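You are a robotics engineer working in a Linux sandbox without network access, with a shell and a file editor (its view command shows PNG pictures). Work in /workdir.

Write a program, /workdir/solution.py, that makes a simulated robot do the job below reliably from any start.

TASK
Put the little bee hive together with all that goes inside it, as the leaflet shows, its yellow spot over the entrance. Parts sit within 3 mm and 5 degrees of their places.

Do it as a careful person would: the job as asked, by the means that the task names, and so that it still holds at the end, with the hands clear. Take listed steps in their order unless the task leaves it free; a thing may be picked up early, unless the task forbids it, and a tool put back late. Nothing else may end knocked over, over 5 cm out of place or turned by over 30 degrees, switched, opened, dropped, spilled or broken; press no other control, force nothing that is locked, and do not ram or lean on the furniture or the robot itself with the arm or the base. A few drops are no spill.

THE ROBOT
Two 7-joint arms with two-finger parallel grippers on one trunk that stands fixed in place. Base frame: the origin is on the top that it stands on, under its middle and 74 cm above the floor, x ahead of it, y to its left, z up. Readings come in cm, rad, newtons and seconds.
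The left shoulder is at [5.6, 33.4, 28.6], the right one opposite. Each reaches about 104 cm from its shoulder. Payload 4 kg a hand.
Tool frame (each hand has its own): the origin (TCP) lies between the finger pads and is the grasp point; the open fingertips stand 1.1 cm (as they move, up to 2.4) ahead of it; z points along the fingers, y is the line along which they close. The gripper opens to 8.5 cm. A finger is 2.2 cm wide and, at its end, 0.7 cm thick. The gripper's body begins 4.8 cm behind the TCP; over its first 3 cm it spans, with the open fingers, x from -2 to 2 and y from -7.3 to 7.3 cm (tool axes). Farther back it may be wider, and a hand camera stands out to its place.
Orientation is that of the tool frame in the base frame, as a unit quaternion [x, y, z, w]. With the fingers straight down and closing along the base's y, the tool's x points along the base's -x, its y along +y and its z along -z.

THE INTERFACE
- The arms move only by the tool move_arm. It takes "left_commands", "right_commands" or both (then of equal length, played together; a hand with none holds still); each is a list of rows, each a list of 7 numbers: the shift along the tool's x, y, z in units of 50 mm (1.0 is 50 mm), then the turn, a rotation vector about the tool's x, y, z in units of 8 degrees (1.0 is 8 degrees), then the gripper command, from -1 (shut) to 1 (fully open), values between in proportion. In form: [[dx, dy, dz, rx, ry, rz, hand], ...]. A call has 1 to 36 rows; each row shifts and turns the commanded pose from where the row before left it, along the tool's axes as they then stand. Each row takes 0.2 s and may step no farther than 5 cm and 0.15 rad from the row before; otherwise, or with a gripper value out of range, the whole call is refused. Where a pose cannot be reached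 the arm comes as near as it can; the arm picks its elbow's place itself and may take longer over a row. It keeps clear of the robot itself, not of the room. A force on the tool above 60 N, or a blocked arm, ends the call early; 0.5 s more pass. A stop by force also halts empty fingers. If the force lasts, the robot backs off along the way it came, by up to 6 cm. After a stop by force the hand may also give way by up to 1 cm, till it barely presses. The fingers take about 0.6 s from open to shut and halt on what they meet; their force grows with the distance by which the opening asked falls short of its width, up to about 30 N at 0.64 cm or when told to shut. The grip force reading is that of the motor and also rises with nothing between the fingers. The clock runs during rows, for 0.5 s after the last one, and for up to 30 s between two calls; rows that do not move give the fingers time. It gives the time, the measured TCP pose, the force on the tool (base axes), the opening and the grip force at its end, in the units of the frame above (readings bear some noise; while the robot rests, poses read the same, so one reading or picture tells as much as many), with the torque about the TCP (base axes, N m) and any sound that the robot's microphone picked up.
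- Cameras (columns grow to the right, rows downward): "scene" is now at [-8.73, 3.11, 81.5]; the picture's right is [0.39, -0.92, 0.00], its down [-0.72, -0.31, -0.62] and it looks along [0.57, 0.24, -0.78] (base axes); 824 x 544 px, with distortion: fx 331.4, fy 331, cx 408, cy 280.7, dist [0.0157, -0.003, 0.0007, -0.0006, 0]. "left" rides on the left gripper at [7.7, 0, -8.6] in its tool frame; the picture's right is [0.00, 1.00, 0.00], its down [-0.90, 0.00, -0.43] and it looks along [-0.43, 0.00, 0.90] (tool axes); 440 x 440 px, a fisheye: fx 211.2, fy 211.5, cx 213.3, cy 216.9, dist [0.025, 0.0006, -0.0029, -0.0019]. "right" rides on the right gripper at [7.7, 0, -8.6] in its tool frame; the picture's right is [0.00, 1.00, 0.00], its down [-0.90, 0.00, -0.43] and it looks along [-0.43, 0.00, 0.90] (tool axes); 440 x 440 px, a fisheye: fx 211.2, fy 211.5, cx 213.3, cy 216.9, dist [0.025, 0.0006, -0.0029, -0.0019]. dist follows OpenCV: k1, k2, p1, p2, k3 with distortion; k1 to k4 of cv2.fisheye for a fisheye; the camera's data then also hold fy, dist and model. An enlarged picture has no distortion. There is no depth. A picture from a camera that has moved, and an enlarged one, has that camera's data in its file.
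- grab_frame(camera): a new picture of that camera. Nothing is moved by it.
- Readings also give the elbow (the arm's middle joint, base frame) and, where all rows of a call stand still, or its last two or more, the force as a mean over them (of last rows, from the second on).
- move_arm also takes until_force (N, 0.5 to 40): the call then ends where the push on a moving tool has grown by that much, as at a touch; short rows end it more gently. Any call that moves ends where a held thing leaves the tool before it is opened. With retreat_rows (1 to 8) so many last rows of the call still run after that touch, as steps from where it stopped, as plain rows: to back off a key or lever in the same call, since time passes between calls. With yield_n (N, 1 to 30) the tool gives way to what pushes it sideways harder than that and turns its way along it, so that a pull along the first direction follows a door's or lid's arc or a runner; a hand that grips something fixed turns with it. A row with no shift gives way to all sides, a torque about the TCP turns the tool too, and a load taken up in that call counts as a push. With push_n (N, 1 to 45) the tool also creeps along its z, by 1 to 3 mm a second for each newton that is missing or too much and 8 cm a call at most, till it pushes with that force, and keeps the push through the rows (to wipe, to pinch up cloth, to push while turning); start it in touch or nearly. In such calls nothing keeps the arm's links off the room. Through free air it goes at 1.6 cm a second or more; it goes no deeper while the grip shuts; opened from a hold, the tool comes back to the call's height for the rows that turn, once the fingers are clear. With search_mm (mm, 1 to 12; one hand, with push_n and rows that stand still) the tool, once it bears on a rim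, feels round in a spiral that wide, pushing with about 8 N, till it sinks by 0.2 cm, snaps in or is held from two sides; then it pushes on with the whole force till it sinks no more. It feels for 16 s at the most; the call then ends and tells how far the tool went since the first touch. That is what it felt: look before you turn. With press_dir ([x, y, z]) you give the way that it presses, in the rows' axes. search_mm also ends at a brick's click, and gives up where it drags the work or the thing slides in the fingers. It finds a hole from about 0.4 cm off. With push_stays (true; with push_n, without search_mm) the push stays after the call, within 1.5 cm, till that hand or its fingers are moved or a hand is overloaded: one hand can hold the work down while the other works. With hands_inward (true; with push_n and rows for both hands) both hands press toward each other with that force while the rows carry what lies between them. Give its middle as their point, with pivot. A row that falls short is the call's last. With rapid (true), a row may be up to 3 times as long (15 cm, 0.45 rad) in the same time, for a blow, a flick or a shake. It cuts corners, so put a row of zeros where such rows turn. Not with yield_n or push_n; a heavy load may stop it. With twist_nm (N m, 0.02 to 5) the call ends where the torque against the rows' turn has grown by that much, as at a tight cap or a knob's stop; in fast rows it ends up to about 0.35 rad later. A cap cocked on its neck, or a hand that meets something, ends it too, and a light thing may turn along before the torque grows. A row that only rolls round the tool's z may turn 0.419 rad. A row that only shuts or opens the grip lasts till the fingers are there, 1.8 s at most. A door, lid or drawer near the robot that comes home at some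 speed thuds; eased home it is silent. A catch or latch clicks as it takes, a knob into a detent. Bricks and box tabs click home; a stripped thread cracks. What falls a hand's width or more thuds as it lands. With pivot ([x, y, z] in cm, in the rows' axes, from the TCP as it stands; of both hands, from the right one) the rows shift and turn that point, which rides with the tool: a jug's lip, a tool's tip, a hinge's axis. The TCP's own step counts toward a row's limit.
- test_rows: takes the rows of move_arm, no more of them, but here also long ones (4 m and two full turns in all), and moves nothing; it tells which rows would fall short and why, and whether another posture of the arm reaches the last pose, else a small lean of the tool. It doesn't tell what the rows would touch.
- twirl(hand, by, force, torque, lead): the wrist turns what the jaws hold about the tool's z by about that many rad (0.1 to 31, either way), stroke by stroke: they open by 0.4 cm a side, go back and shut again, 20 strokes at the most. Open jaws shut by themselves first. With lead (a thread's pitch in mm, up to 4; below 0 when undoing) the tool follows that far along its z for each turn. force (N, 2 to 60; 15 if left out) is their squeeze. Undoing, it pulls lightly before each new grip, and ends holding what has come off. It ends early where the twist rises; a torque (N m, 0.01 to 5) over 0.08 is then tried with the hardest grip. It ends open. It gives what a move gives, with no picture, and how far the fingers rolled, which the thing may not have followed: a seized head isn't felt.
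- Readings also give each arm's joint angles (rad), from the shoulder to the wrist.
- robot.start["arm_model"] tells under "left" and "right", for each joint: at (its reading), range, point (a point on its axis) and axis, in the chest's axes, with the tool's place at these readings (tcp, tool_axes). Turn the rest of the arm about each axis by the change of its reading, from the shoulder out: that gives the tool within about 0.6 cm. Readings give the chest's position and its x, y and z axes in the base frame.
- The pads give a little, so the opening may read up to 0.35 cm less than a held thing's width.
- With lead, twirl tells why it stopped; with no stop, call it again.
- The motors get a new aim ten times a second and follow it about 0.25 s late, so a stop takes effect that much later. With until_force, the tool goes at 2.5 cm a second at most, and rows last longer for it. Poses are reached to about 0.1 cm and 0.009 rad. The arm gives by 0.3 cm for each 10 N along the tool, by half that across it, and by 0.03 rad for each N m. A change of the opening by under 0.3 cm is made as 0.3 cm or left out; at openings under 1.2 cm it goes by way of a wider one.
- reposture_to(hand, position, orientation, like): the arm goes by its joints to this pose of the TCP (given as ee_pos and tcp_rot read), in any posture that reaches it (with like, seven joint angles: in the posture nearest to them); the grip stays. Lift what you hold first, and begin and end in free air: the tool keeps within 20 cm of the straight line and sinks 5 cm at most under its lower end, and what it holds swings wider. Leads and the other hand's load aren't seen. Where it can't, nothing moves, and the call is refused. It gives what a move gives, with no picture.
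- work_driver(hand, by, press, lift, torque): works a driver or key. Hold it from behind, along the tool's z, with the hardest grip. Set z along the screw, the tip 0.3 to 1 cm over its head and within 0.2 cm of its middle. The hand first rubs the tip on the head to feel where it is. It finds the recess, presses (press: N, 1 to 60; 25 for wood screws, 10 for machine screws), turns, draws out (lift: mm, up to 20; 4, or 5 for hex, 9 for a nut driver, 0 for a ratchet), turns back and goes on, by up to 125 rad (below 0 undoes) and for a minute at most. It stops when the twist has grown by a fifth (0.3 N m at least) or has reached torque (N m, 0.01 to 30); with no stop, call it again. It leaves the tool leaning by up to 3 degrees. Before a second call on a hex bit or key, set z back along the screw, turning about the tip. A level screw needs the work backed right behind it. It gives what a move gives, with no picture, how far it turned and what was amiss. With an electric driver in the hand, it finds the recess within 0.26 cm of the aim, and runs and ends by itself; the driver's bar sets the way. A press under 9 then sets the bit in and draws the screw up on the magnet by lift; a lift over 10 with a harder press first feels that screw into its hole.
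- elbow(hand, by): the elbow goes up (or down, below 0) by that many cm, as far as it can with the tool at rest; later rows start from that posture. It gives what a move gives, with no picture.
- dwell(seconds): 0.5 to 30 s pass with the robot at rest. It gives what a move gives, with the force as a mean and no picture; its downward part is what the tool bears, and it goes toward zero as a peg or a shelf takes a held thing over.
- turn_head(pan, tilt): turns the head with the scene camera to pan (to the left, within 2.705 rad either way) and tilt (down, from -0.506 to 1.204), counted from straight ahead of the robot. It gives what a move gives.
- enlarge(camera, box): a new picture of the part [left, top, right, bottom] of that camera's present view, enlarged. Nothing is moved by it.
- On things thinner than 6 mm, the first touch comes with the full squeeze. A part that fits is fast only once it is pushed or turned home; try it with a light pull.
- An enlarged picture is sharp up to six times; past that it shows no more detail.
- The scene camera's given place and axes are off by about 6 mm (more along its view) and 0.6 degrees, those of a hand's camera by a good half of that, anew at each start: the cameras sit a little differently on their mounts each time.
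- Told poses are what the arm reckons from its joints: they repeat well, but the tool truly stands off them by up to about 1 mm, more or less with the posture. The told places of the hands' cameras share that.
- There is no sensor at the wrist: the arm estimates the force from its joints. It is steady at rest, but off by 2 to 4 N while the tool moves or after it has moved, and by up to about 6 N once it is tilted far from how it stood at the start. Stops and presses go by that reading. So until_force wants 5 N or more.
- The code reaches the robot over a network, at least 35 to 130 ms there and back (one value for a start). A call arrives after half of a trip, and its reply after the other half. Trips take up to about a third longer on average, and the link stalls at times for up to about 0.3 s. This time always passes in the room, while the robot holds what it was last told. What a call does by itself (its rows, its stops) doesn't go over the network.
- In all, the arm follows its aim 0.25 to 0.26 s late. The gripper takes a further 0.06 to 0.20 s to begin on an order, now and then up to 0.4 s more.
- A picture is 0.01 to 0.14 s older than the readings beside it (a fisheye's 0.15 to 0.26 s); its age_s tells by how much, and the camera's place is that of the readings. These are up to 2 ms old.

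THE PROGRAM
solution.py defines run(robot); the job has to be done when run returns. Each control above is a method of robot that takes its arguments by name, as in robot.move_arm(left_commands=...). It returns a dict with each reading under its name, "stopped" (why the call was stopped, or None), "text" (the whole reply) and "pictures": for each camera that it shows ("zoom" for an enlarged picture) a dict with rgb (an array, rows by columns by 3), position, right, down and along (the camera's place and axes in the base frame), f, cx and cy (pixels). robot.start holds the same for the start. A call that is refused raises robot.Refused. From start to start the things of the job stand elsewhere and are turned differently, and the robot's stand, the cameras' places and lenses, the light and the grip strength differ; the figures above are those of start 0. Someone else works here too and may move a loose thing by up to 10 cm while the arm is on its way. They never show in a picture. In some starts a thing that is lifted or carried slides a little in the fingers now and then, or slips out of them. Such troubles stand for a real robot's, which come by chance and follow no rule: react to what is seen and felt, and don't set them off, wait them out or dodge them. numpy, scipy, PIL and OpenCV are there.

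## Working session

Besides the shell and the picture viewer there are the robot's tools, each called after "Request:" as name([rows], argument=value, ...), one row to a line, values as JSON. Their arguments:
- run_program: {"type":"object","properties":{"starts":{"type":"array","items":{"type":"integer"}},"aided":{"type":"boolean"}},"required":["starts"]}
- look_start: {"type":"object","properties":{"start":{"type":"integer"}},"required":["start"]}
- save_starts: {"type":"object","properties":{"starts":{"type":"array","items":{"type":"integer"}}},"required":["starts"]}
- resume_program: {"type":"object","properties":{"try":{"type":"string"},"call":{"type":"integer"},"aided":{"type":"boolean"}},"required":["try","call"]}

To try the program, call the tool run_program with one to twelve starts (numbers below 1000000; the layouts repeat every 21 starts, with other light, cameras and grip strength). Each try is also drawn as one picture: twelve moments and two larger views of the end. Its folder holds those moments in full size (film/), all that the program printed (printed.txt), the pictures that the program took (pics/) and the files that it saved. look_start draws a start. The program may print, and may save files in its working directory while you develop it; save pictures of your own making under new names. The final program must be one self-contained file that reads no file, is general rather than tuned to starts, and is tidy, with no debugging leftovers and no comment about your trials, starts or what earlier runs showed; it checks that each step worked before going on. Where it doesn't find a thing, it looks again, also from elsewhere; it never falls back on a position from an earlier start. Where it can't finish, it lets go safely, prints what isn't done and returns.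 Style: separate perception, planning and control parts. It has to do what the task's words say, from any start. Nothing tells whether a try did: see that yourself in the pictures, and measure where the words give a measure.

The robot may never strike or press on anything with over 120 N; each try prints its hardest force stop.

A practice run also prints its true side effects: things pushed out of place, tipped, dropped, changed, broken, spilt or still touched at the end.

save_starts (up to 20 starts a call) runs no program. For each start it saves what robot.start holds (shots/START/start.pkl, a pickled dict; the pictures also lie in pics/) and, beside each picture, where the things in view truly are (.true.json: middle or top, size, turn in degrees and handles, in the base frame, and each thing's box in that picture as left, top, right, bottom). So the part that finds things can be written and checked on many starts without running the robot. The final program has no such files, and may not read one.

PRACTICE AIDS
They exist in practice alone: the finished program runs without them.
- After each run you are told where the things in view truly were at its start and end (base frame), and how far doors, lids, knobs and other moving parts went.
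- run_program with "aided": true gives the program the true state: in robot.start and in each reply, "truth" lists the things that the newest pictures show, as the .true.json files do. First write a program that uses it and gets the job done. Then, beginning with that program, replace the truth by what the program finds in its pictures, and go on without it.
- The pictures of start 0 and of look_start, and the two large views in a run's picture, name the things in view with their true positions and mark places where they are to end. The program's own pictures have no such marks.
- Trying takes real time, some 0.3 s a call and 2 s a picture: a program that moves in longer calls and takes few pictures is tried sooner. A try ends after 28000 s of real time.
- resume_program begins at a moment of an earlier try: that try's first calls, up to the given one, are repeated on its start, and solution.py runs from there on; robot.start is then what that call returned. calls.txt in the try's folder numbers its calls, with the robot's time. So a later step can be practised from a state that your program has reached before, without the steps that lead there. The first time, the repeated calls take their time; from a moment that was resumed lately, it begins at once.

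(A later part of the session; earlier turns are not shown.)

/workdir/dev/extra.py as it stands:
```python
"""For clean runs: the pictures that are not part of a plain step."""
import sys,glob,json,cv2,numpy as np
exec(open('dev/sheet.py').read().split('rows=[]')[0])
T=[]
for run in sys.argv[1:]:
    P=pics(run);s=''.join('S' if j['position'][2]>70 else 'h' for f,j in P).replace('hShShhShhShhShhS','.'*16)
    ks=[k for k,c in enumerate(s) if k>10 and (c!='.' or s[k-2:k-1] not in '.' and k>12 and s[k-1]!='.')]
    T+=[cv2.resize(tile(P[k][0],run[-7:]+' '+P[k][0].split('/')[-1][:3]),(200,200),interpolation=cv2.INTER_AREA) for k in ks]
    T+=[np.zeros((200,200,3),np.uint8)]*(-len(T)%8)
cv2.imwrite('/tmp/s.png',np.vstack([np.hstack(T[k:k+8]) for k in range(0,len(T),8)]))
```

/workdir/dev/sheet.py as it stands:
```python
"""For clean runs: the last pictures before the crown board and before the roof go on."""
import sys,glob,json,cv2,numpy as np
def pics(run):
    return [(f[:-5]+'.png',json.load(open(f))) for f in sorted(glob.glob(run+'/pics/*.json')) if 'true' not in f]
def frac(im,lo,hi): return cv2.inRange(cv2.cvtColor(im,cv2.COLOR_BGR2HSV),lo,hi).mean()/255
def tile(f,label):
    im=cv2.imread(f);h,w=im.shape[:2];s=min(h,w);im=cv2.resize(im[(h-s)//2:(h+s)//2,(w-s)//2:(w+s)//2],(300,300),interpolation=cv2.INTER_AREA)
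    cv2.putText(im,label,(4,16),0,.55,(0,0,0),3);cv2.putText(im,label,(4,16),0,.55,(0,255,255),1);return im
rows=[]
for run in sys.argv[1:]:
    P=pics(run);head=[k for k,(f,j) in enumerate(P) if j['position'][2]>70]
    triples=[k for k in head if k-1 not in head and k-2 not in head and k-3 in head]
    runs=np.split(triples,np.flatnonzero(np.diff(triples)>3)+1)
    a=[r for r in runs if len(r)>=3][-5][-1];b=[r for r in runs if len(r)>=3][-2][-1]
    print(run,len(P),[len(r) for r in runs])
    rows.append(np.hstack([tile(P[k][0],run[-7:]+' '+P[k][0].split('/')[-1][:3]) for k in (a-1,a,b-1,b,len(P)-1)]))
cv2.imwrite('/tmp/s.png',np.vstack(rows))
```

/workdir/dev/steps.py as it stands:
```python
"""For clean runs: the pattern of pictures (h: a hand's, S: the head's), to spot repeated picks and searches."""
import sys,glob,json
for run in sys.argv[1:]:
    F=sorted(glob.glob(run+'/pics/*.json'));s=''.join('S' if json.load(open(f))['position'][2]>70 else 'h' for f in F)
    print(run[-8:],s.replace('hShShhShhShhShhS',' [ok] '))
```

View /tmp/s.png

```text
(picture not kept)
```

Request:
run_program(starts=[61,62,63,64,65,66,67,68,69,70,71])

```text
start 61: the program ran to its end; ended at 670 s after 410 calls; force stops 0; side effects: none; picture: runs/034_start61/film.png
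truly, at the start (base frame, cm): entrance block middle [74.5, 8.5, 1.6], turned 90.0 degrees; hive body middle [54.5, -14.0, 5.9], turned 90.0 degrees; wax frame middle [71.5, -26.0, 6.0], turned 90.0 degrees; wax frame middle [71.5, -21.0, 6.0], turned 90.0 degrees; wax frame middle [71.5, -16.0, 6.0], turned 90.0 degrees; wax frame middle [71.5, -11.0, 6.0], turned 90.0 degrees; queen excluder middle [71.5, -6.0, 7.0], turned 90.0 degrees; frame feeder middle [72.0, 29.0, 4.7], turned 90.0 degrees; fondant block middle [73.0, 0.5, 4.3], turned 90.0 degrees; crown board middle [72.0, 45.0, 2.8], turned 90.0 degrees; queen cell plug middle [74.5, 17.0, 3.0], turned 90.0 degrees; feed hole cork middle [74.5, 22.2, 2.0], turned 90.0 degrees; hive roof middle [55.0, 42.0, 4.5], turned 90.0 degrees; hive leaflet middle [34.9, 23.5, 13.3], turned 93.0 degrees; hive floor middle [58.3, 13.0, 2.7], turned 90.0 degrees; hive board middle [63.0, 13.0, 1.8], turned 90.0 degrees
truly, at the end (base frame, cm): hive body middle [57.0, 12.9, 8.5], turned 90.0 degrees; hive roof middle [57.0, 12.9, 16.3], turned 90.0 degrees; hive leaflet middle [34.9, 23.5, 13.3], turned 93.0 degrees; hive floor middle [58.3, 13.0, 2.7], turned 90.0 degrees; hive board middle [63.0, 13.0, 1.8], turned 90.0 degrees
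Setback with the cork: the part is not between the fingers.
The hive is together, each part within 1.1 mm and 2.0 degrees.

start 62: the program ran to its end; ended at 592 s after 387 calls; force stops 0; side effects: none; picture: runs/034_start62/film.png
truly, at the start (base frame, cm): entrance block middle [69.5, 13.5, 1.6], turned 90.0 degrees; hive body middle [49.5, -9.0, 5.9], turned 90.0 degrees; wax frame middle [66.5, -21.0, 6.0], turned 90.0 degrees; wax frame middle [66.5, -16.0, 6.0], turned 90.0 degrees; wax frame middle [66.5, -11.0, 6.0], turned 90.0 degrees; wax frame middle [66.5, -6.0, 6.0], turned 90.0 degrees; queen excluder middle [66.5, -1.0, 7.0], turned 90.0 degrees; frame feeder middle [67.0, 34.0, 4.7], turned 90.0 degrees; fondant block middle [68.0, 5.5, 4.3], turned 90.0 degrees; crown board middle [67.0, 50.0, 2.8], turned 90.0 degrees; queen cell plug middle [69.5, 22.0, 3.0], turned 90.0 degrees; feed hole cork middle [69.5, 27.2, 2.0], turned 90.0 degrees; hive roof middle [50.0, 47.0, 4.5], turned 90.0 degrees; hive leaflet middle [29.1, 24.6, 13.3], turned 94.0 degrees
truly, at the end (base frame, cm): hive body middle [52.0, 18.0, 8.5], turned 90.0 degrees; hive roof middle [51.9, 18.0, 16.3], turned 90.0 degrees; hive leaflet middle [29.1, 24.6, 13.3], turned 94.0 degrees; hive floor middle [53.3, 18.0, 2.7], turned 90.0 degrees; hive board middle [58.0, 18.0, 1.8], turned 90.0 degrees
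The hive is together, each part within 1.1 mm and 2.6 degrees.

start 63: the program ran to its end; ended at 647 s after 408 calls; force stops 0; side effects: none; picture: runs/034_start63/film.png
truly, at the start (base frame, cm): entrance block middle [74.5, 8.5, 1.6], turned 90.0 degrees; hive body middle [54.5, -14.0, 5.9], turned 90.0 degrees; wax frame middle [71.5, -26.0, 6.0], turned 90.0 degrees; wax frame middle [71.5, -21.0, 6.0], turned 90.0 degrees; wax frame middle [71.5, -16.0, 6.0], turned 90.0 degrees; wax frame middle [71.5, -11.0, 6.0], turned 90.0 degrees; queen excluder middle [71.5, -6.0, 7.0], turned 90.0 degrees; frame feeder middle [72.0, 29.0, 4.7], turned 90.0 degrees; fondant block middle [73.0, 0.5, 4.3], turned 90.0 degrees; crown board middle [72.0, 45.0, 2.8], turned 90.0 degrees; queen cell plug middle [74.5, 17.0, 3.0], turned 90.0 degrees; feed hole cork middle [74.5, 22.2, 2.0], turned 90.0 degrees; hive roof middle [55.0, 42.0, 4.5], turned 90.0 degrees; hive leaflet middle [34.7, 21.7, 13.3], turned 90.0 degrees; hive floor middle [58.3, 13.0, 2.7], turned 90.0 degrees; hive board middle [63.0, 13.0, 1.8], turned 90.0 degrees
truly, at the end (base frame, cm): hive body middle [57.0, 12.9, 8.5], turned 90.0 degrees; hive roof middle [57.0, 13.0, 16.3], turned 90.0 degrees; hive leaflet middle [34.7, 21.7, 13.3], turned 90.0 degrees; hive floor middle [58.3, 13.0, 2.7], turned 90.0 degrees; hive board middle [63.0, 13.0, 1.8], turned 90.0 degrees
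The hive is together, each part within 2.6 mm and 2.7 degrees.

start 64: the program ran to its end; ended at 748 s after 452 calls; force stops 0; side effects: none; picture: runs/034_start64/film.png
truly, at the start (base frame, cm): entrance block middle [74.5, 8.5, 1.6], turned 90.0 degrees; hive body middle [54.5, -14.0, 5.9], turned 90.0 degrees; wax frame middle [71.5, -26.0, 6.0], turned 90.0 degrees; wax frame middle [71.5, -21.0, 6.0], turned 90.0 degrees; wax frame middle [71.5, -16.0, 6.0], turned 90.0 degrees; wax frame middle [71.5, -11.0, 6.0], turned 90.0 degrees; queen excluder middle [71.5, -6.0, 7.0], turned 90.0 degrees; frame feeder middle [72.0, 29.0, 4.7], turned 90.0 degrees; fondant block middle [73.0, 0.5, 4.3], turned 90.0 degrees; crown board middle [72.0, 45.0, 2.8], turned 90.0 degrees; queen cell plug middle [74.5, 17.0, 3.0], turned 90.0 degrees; feed hole cork middle [74.5, 22.2, 2.0], turned 90.0 degrees; hive roof middle [55.0, 42.0, 4.5], turned 90.0 degrees; hive leaflet middle [35.5, 22.3, 13.3], turned 91.0 degrees; hive floor middle [58.2, 13.0, 2.7], turned 90.0 degrees; hive board middle [63.0, 13.0, 1.8], turned 90.0 degrees
truly, at the end (base frame, cm): hive body middle [57.0, 13.0, 8.5], turned 90.0 degrees; hive roof middle [57.0, 13.0, 16.3], turned 89.0 degrees; hive leaflet middle [35.5, 22.3, 13.3], turned 91.0 degrees; hive floor middle [58.3, 13.0, 2.7], turned 90.0 degrees; hive board middle [63.0, 13.0, 1.8], turned 90.0 degrees
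Setback with the frame: the part slipped out.
Setback with the crown: the part slipped out.
The hive is together, each part within 1.8 mm and 2.5 degrees.

start 65: the program ran to its end; ended at 656 s after 415 calls; force stops 0; side effects: none; picture: runs/034_start65/film.png
truly, at the start (base frame, cm): entrance block middle [69.5, 13.5, 1.6], turned 90.0 degrees; hive body middle [49.5, -9.0, 5.9], turned 90.0 degrees; wax frame middle [66.5, -21.0, 6.0], turned 90.0 degrees; wax frame middle [66.5, -16.0, 6.0], turned 90.0 degrees; wax frame middle [66.5, -11.0, 6.0], turned 90.0 degrees; wax frame middle [66.5, -6.0, 6.0], turned 90.0 degrees; queen excluder middle [66.5, -1.0, 7.0], turned 90.0 degrees; frame feeder middle [67.0, 34.0, 4.7], turned 90.0 degrees; fondant block middle [68.0, 5.5, 4.3], turned 90.0 degrees; crown board middle [67.0, 50.0, 2.8], turned 90.0 degrees; queen cell plug middle [69.5, 22.0, 3.0], turned 90.0 degrees; feed hole cork middle [69.5, 27.2, 2.0], turned 90.0 degrees; hive roof middle [50.0, 47.0, 4.5], turned 90.0 degrees; hive leaflet middle [28.2, 25.1, 13.3], turned 93.0 degrees; hive floor middle [53.3, 18.0, 2.7], turned 90.0 degrees; hive board middle [58.0, 18.0, 1.8], turned 90.0 degrees
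truly, at the end (base frame, cm): hive body middle [52.0, 18.0, 8.5], turned 90.0 degrees; hive roof middle [51.9, 18.0, 16.3], turned 90.0 degrees; hive leaflet middle [28.2, 25.1, 13.3], turned 93.0 degrees; hive floor middle [53.3, 18.0, 2.7], turned 90.0 degrees; hive board middle [58.0, 18.0, 1.8], turned 90.0 degrees
Setback with the fondant: the part slipped out.
The hive is together, each part within 2.7 mm and 3.0 degrees.

start 66: the program ran to its end; ended at 621 s after 405 calls; force stops 0; side effects: none; picture: runs/034_start66/film.png
truly, at the start (base frame, cm): entrance block middle [69.5, 13.5, 1.6], turned 90.0 degrees; hive body middle [49.5, -9.0, 5.9], turned 90.0 degrees; wax frame middle [66.5, -21.0, 6.0], turned 90.0 degrees; wax frame middle [66.5, -16.0, 6.0], turned 90.0 degrees; wax frame middle [66.5, -11.0, 6.0], turned 90.0 degrees; wax frame middle [66.5, -6.0, 6.0], turned 90.0 degrees; queen excluder middle [66.5, -1.0, 7.0], turned 90.0 degrees; frame feeder middle [67.0, 34.0, 4.7], turned 90.0 degrees; fondant block middle [68.0, 5.5, 4.3], turned 90.0 degrees; crown board middle [67.0, 50.0, 2.8], turned 90.0 degrees; queen cell plug middle [69.5, 22.0, 3.0], turned 90.0 degrees; feed hole cork middle [69.5, 27.2, 2.0], turned 90.0 degrees; hive roof middle [50.0, 47.0, 4.5], turned 90.0 degrees; hive leaflet middle [28.0, 21.8, 13.3], turned 86.0 degrees; hive floor middle [53.2, 18.0, 2.7], turned 90.0 degrees; hive board middle [58.0, 18.0, 1.8], turned 90.0 degrees
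truly, at the end (base frame, cm): hive body middle [52.0, 18.1, 8.5], turned 90.0 degrees; hive roof middle [52.1, 18.0, 16.3], turned 90.0 degrees; hive leaflet middle [28.0, 21.8, 13.3], turned 86.0 degrees; hive floor middle [53.3, 18.1, 2.7], turned 90.0 degrees; hive board middle [58.0, 18.0, 1.8], turned 90.0 degrees
The hive is together, each part within 0.9 mm and 2.0 degrees.

start 67: the program ran to its end; ended at 653 s after 420 calls; force stops 0; side effects: none; picture: runs/034_start67/film.png
truly, at the start (base frame, cm): entrance block middle [69.5, 13.5, 1.6], turned 90.0 degrees; hive body middle [49.5, -9.0, 5.9], turned 90.0 degrees; wax frame middle [66.5, -21.0, 6.0], turned 90.0 degrees; wax frame middle [66.5, -16.0, 6.0], turned 90.0 degrees; wax frame middle [66.5, -11.0, 6.0], turned 90.0 degrees; wax frame middle [66.5, -6.0, 6.0], turned 90.0 degrees; queen excluder middle [66.5, -1.0, 7.0], turned 90.0 degrees; frame feeder middle [67.0, 34.0, 4.7], turned 90.0 degrees; fondant block middle [68.0, 5.5, 4.3], turned 90.0 degrees; crown board middle [67.0, 50.0, 2.8], turned 90.0 degrees; queen cell plug middle [69.5, 22.0, 3.0], turned 90.0 degrees; feed hole cork middle [69.5, 27.2, 2.0], turned 90.0 degrees; hive roof middle [50.0, 47.0, 4.5], turned 90.0 degrees; hive leaflet middle [28.9, 24.6, 13.3], turned 85.0 degrees; hive floor middle [53.3, 18.0, 2.7], turned 90.0 degrees; hive board middle [58.0, 18.0, 1.8], turned 90.0 degrees
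truly, at the end (base frame, cm): hive body middle [52.1, 18.0, 8.5], turned 90.0 degrees; hive roof middle [52.1, 18.0, 16.3], turned 90.0 degrees; hive leaflet middle [28.9, 24.6, 13.3], turned 85.0 degrees; hive floor middle [53.3, 18.0, 2.7], turned 90.0 degrees; hive board middle [58.0, 18.0, 1.8], turned 90.0 degrees
Setback with the frame: the part slipped out.
The hive is together, each part within 1.6 mm and 2.2 degrees.

start 68: the program ran to its end; ended at 617 s after 396 calls; force stops 0; side effects: none; picture: runs/034_start68/film.png
truly, at the start (base frame, cm): entrance block middle [69.5, 8.5, 1.6], turned 90.0 degrees; hive body middle [49.5, -14.0, 5.9], turned 90.0 degrees; wax frame middle [66.5, -26.0, 6.0], turned 90.0 degrees; wax frame middle [66.5, -21.0, 6.0], turned 90.0 degrees; wax frame middle [66.5, -16.0, 6.0], turned 90.0 degrees; wax frame middle [66.5, -11.0, 6.0], turned 90.0 degrees; queen excluder middle [66.5, -6.0, 7.0], turned 90.0 degrees; frame feeder middle [67.0, 29.0, 4.7], turned 90.0 degrees; fondant block middle [68.0, 0.5, 4.3], turned 90.0 degrees; crown board middle [67.0, 45.0, 2.8], turned 90.0 degrees; queen cell plug middle [69.5, 17.0, 3.0], turned 90.0 degrees; feed hole cork middle [69.5, 22.2, 2.0], turned 90.0 degrees; hive roof middle [50.0, 42.0, 4.5], turned 90.0 degrees; hive leaflet middle [29.5, 23.2, 13.3], turned 95.0 degrees; hive floor middle [53.2, 13.0, 2.7], turned 90.0 degrees; hive board middle [58.0, 13.0, 1.8], turned 90.0 degrees
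truly, at the end (base frame, cm): hive body middle [52.1, 13.0, 8.5], turned 90.0 degrees; hive roof middle [52.0, 13.0, 16.3], turned 91.0 degrees; hive leaflet middle [29.5, 23.2, 13.3], turned 95.0 degrees; hive floor middle [53.3, 13.0, 2.7], turned 90.0 degrees; hive board middle [58.0, 13.0, 1.8], turned 90.0 degrees
The hive is together, each part within 0.9 mm and 2.1 degrees.

start 69: the program ran to its end; ended at 670 s after 426 calls; force stops 0; side effects: none; picture: runs/034_start69/film.png
truly, at the start (base frame, cm): entrance block middle [69.5, 13.5, 1.6], turned 90.0 degrees; hive body middle [49.5, -9.0, 5.9], turned 90.0 degrees; wax frame middle [66.5, -21.0, 6.0], turned 90.0 degrees; wax frame middle [66.5, -16.0, 6.0], turned 90.0 degrees; wax frame middle [66.5, -11.0, 6.0], turned 90.0 degrees; wax frame middle [66.5, -6.0, 6.0], turned 90.0 degrees; queen excluder middle [66.5, -1.0, 7.0], turned 90.0 degrees; frame feeder middle [67.0, 34.0, 4.7], turned 90.0 degrees; fondant block middle [68.0, 5.5, 4.3], turned 90.0 degrees; crown board middle [67.0, 50.0, 2.8], turned 90.0 degrees; queen cell plug middle [69.5, 22.0, 3.0], turned 90.0 degrees; feed hole cork middle [69.5, 27.2, 2.0], turned 90.0 degrees; hive roof middle [50.0, 47.0, 4.5], turned 90.0 degrees; hive leaflet middle [28.5, 23.7, 13.3], turned 84.0 degrees; hive floor middle [53.3, 18.0, 2.7], turned 90.0 degrees; hive board middle [58.0, 18.0, 1.8], turned 90.0 degrees
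truly, at the end (base frame, cm): hive body middle [52.1, 18.1, 8.5], turned 90.0 degrees; hive roof middle [52.1, 18.1, 16.3], turned 90.0 degrees; hive leaflet middle [28.5, 23.7, 13.3], turned 84.0 degrees; hive floor middle [53.3, 18.0, 2.7], turned 90.0 degrees; hive board middle [58.0, 18.0, 1.8], turned 90.0 degrees
Setback with the frame: the part slipped out.
The hive is together, each part within 1.1 mm and 2.9 degrees.

start 70: the program ran to its end; ended at 791 s after 477 calls; force stops 0; side effects: none; picture: runs/034_start70/film.png
truly, at the start (base frame, cm): entrance block middle [69.5, 13.5, 1.6], turned 90.0 degrees; hive body middle [49.5, -9.0, 5.9], turned 90.0 degrees; wax frame middle [66.5, -21.0, 6.0], turned 90.0 degrees; wax frame middle [66.5, -16.0, 6.0], turned 90.0 degrees; wax frame middle [66.5, -11.0, 6.0], turned 90.0 degrees; wax frame middle [66.5, -6.0, 6.0], turned 90.0 degrees; queen excluder middle [66.5, -1.0, 7.0], turned 90.0 degrees; frame feeder middle [67.0, 34.0, 4.7], turned 90.0 degrees; fondant block middle [68.0, 5.5, 4.3], turned 90.0 degrees; crown board middle [67.0, 50.0, 2.8], turned 90.0 degrees; queen cell plug middle [69.5, 22.0, 3.0], turned 90.0 degrees; feed hole cork middle [69.5, 27.2, 2.0], turned 90.0 degrees; hive roof middle [50.0, 47.0, 4.5], turned 90.0 degrees; hive leaflet middle [29.7, 23.4, 13.3], turned 94.0 degrees; hive floor middle [53.3, 18.0, 2.7], turned 90.0 degrees; hive board middle [58.0, 18.0, 1.8], turned 90.0 degrees
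truly, at the end (base frame, cm): hive body middle [52.0, 18.0, 8.5], turned 90.0 degrees; hive roof middle [52.1, 18.0, 16.3], turned 90.0 degrees; hive leaflet middle [29.7, 23.4, 13.3], turned 94.0 degrees; hive floor middle [53.3, 18.0, 2.7], turned 90.0 degrees; hive board middle [58.0, 18.0, 1.8], turned 90.0 degrees
Setback with the frame: the part slipped out.
Setback with the frame: there is no way for the hand.
Setback with the frame: there is no way for the hand.
Setback with the frame: there is no way for the hand.
Setback with the frame: there is no way for the hand.
Setback with the frame: the part is stuck.
Setback with the frame: there is no way for the hand.
Setback with the frame: there is no way for the hand.
Setback with the frame: there is no way for the hand.
Setback with the frame: the part slipped out.
The hive is together, each part within 1.1 mm and 1.8 degrees.

start 71: the program ran to its end; ended at 621 s after 408 calls; force stops 0; side effects: none; picture: runs/034_start71/film.png
truly, at the start (base frame, cm): entrance block middle [69.5, 8.5, 1.6], turned 90.0 degrees; hive body middle [49.5, -14.0, 5.9], turned 90.0 degrees; wax frame middle [66.5, -26.0, 6.0], turned 90.0 degrees; wax frame middle [66.5, -21.0, 6.0], turned 90.0 degrees; wax frame middle [66.5, -16.0, 6.0], turned 90.0 degrees; wax frame middle [66.5, -11.0, 6.0], turned 90.0 degrees; queen excluder middle [66.5, -6.0, 7.0], turned 90.0 degrees; frame feeder middle [67.0, 29.0, 4.7], turned 90.0 degrees; fondant block middle [68.0, 0.5, 4.3], turned 90.0 degrees; crown board middle [67.0, 45.0, 2.8], turned 90.0 degrees; queen cell plug middle [69.5, 17.0, 3.0], turned 90.0 degrees; feed hole cork middle [69.5, 22.2, 2.0], turned 90.0 degrees; hive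 roof middle [50.0, 42.0, 4.5], turned 90.0 degrees; hive leaflet middle [29.3, 21.5, 13.3], turned 90.0 degrees; hive floor middle [53.2, 13.0, 2.7], turned 90.0 degrees; hive board middle [58.0, 13.0, 1.8], turned 90.0 degrees
truly, at the end (base frame, cm): hive body middle [52.0, 13.0, 8.5], turned 90.0 degrees; hive roof middle [52.1, 13.1, 16.3], turned 90.0 degrees; hive leaflet middle [29.3, 21.5, 13.3], turned 90.0 degrees; hive floor middle [53.3, 13.0, 2.7], turned 90.0 degrees; hive board middle [58.0, 13.0, 1.8], turned 90.0 degrees
The hive is together, each part within 2.1 mm and 2.6 degrees.
```

```bash
cd /workdir && python3 dev/steps.py runs/034_* && python3 dev/extra.py runs/034_start70 && python3 - <<'EOF'
import glob,json
L=open('/workdir/runs/034_start70/calls.txt').read().split('\n')
print(';'.join(l.replace(' s ',' ').replace('move_arm','m').replace('enlarge','E').replace('grab_frame','G') for l in L[100:290]))
EOF
```

```text
_start61 hhSSShhhhhh [ok]  [ok]  [ok]  [ok]  [ok]  [ok]  [ok]  [ok]  [ok]  [ok] hShShhhS [ok]  [ok]  [ok] 
_start62 hhSSShhhhhh [ok]  [ok]  [ok]  [ok]  [ok]  [ok]  [ok]  [ok]  [ok]  [ok]  [ok]  [ok]  [ok] 
_start63 hhSSShhhhhhhS [ok]  [ok]  [ok]  [ok]  [ok]  [ok]  [ok]  [ok]  [ok]  [ok]  [ok]  [ok]  [ok] 
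_start64 hhSSShhhhhh [ok]  [ok]  [ok]  [ok]  [ok] hShShhhShS [ok]  [ok]  [ok]  [ok] hShShhhS [ok]  [ok]  [ok]  [ok] 
_start65 hhSSShhhhhh [ok]  [ok]  [ok]  [ok]  [ok]  [ok]  [ok]  [ok] hShShhhS [ok]  [ok]  [ok]  [ok]  [ok] 
_start66 hhSSShhhhhh [ok]  [ok]  [ok]  [ok]  [ok]  [ok]  [ok]  [ok]  [ok]  [ok]  [ok]  [ok]  [ok] 
_start67 hhSSShhhhhh [ok]  [ok]  [ok]  [ok]  [ok]  [ok] hShShhhS [ok]  [ok]  [ok]  [ok]  [ok]  [ok]  [ok] 
_start68 hhSSShhhhhh [ok]  [ok]  [ok]  [ok]  [ok]  [ok]  [ok]  [ok]  [ok]  [ok]  [ok]  [ok]  [ok] 
_start69 hhSSShhhhhh [ok]  [ok]  [ok]  [ok]  [ok] hShShhhS [ok]  [ok]  [ok]  [ok]  [ok]  [ok]  [ok]  [ok] 
_start70 hhSSShhhhhh [ok]  [ok]  [ok]  [ok]  [ok] hShShhhS [ok] hShShShhShShhhShShShSh [ok]  [ok]  [ok]  [ok]  [ok]  [ok]  [ok] 
_start71 hhSSShhhhhh [ok]  [ok]  [ok]  [ok]  [ok]  [ok]  [ok]  [ok]  [ok]  [ok]  [ok]  [ok]  [ok] 
101 202.8 m;102 202.9 G;103 203.0 E;104 203.2 E;105 208.7 m;106 208.8 E;107 208.8 E;108 210.4 m;109 213.6 m;110 213.7 E;111 213.8 E;112 215.7 m;113 217.1 m;114 222.8 m;115 222.9 E;116 223.0 E;117 223.3 E;118 226.7 m;119 226.8 E;120 226.9 E;121 227.0 E;122 229.6 m;123 232.1 m;124 236.5 m;125 237.7 m;126 237.8 G;127 237.9 E;128 238.0 E;129 240.6 m;130 241.6 m;131 242.6 m;132 243.6 m;133 245.6 m;134 245.7 G;135 245.8 E;136 245.9 E;137 251.9 m;138 252.0 E;139 252.1 E;140 253.9 m;141 257.1 m;142 257.2 E;143 257.3 E;144 259.3 m;145 260.8 m;146 266.7 m;147 266.8 E;148 266.9 E;149 267.1 E;150 270.6 m;151 270.7 E;152 270.8 E;153 270.9 E;154 274.8 m;155 279.6 m;156 280.8 m;157 280.9 G;158 281.0 E;159 281.1 E;160 283.7 m;161 285.7 m;162 285.9 G;163 286.0 E;164 286.1 E;165 292.2 m;166 292.3 E;167 292.4 E;168 293.9 m;169 297.1 m;170 297.3 E;171 297.4 E;172 299.2 m;173 300.6 m;174 302.8 m;175 304.0 m;176 305.2 m;177 308.2 m;178 308.3 E;179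 313.4 m;180 313.5 E;181 313.6 E;182 313.7 E;183 335.4 m;184 335.5 E;185 335.6 E;186 337.2 m;187 340.7 m;188 340.8 E;189 340.9 E;190 342.8 m;191 344.2 m;192 350.8 m;193 350.9 E;194 351.0 E;195 351.1 E;196 354.1 m;197 354.2 E;198 354.3 E;199 354.4 E;200 357.0 m;201 359.4 m;202 364.4 m;203 365.6 m;204 365.7 G;205 365.8 E;206 365.9 E;207 368.6 m;208 369.8 m;209 371.6 m;210 371.7 G;211 371.8 E;212 371.9 E;213 380.8 m;214 380.9 G;215 381.0 E;216 381.1 E;217 381.2 E;218 383.6 m;219 386.0 m;220 386.1 G;221 386.2 E;222 388.0 m;223 389.5 m;224 393.8 m;225 398.8 m;226 399.1 E;227 399.2 G;228 399.3 E;229 402.8 m;230 405.6 m;231 405.8 G;232 406.0 E;233 407.9 m;234 408.9 m;235 411.9 m;236 416.0 m;237 417.4 m;238 419.2 m;239 421.0 m;240 422.9 m;241 425.0 m;242 426.6 m;243 428.5 m;244 430.4 m;245 432.1 m;246 433.3 m;247 434.5 m;248 440.1 m;249 446.4 m;250 446.4 E;251 453.1 m;252 453.2 E;253 453.3 E;254 453.4 E;255 472.6 m;256 472.7 G;257 472.8 E;258 472.9 E;259 473.0 E;260 475.6 m;261 478.0 m;262 478.1 G;263 478.2 E;264 480.2 m;265 481.6 m;266 487.7 m;267 492.7 m;268 492.8 E;269 492.9 G;270 493.1 E;271 496.8 m;272 500.0 m;273 500.1 G;274 500.3 E;275 502.2 m;276 503.2 m;277 506.2 m;278 513.3 m;279 514.7 m;280 519.1 m;281 519.2 E;282 519.4 E;283 519.5 E;284 523.1 m;285 523.2 E;286 523.3 E;287 523.4 E;288 526.4 m;289 527.4 m;290 528.4 m
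```

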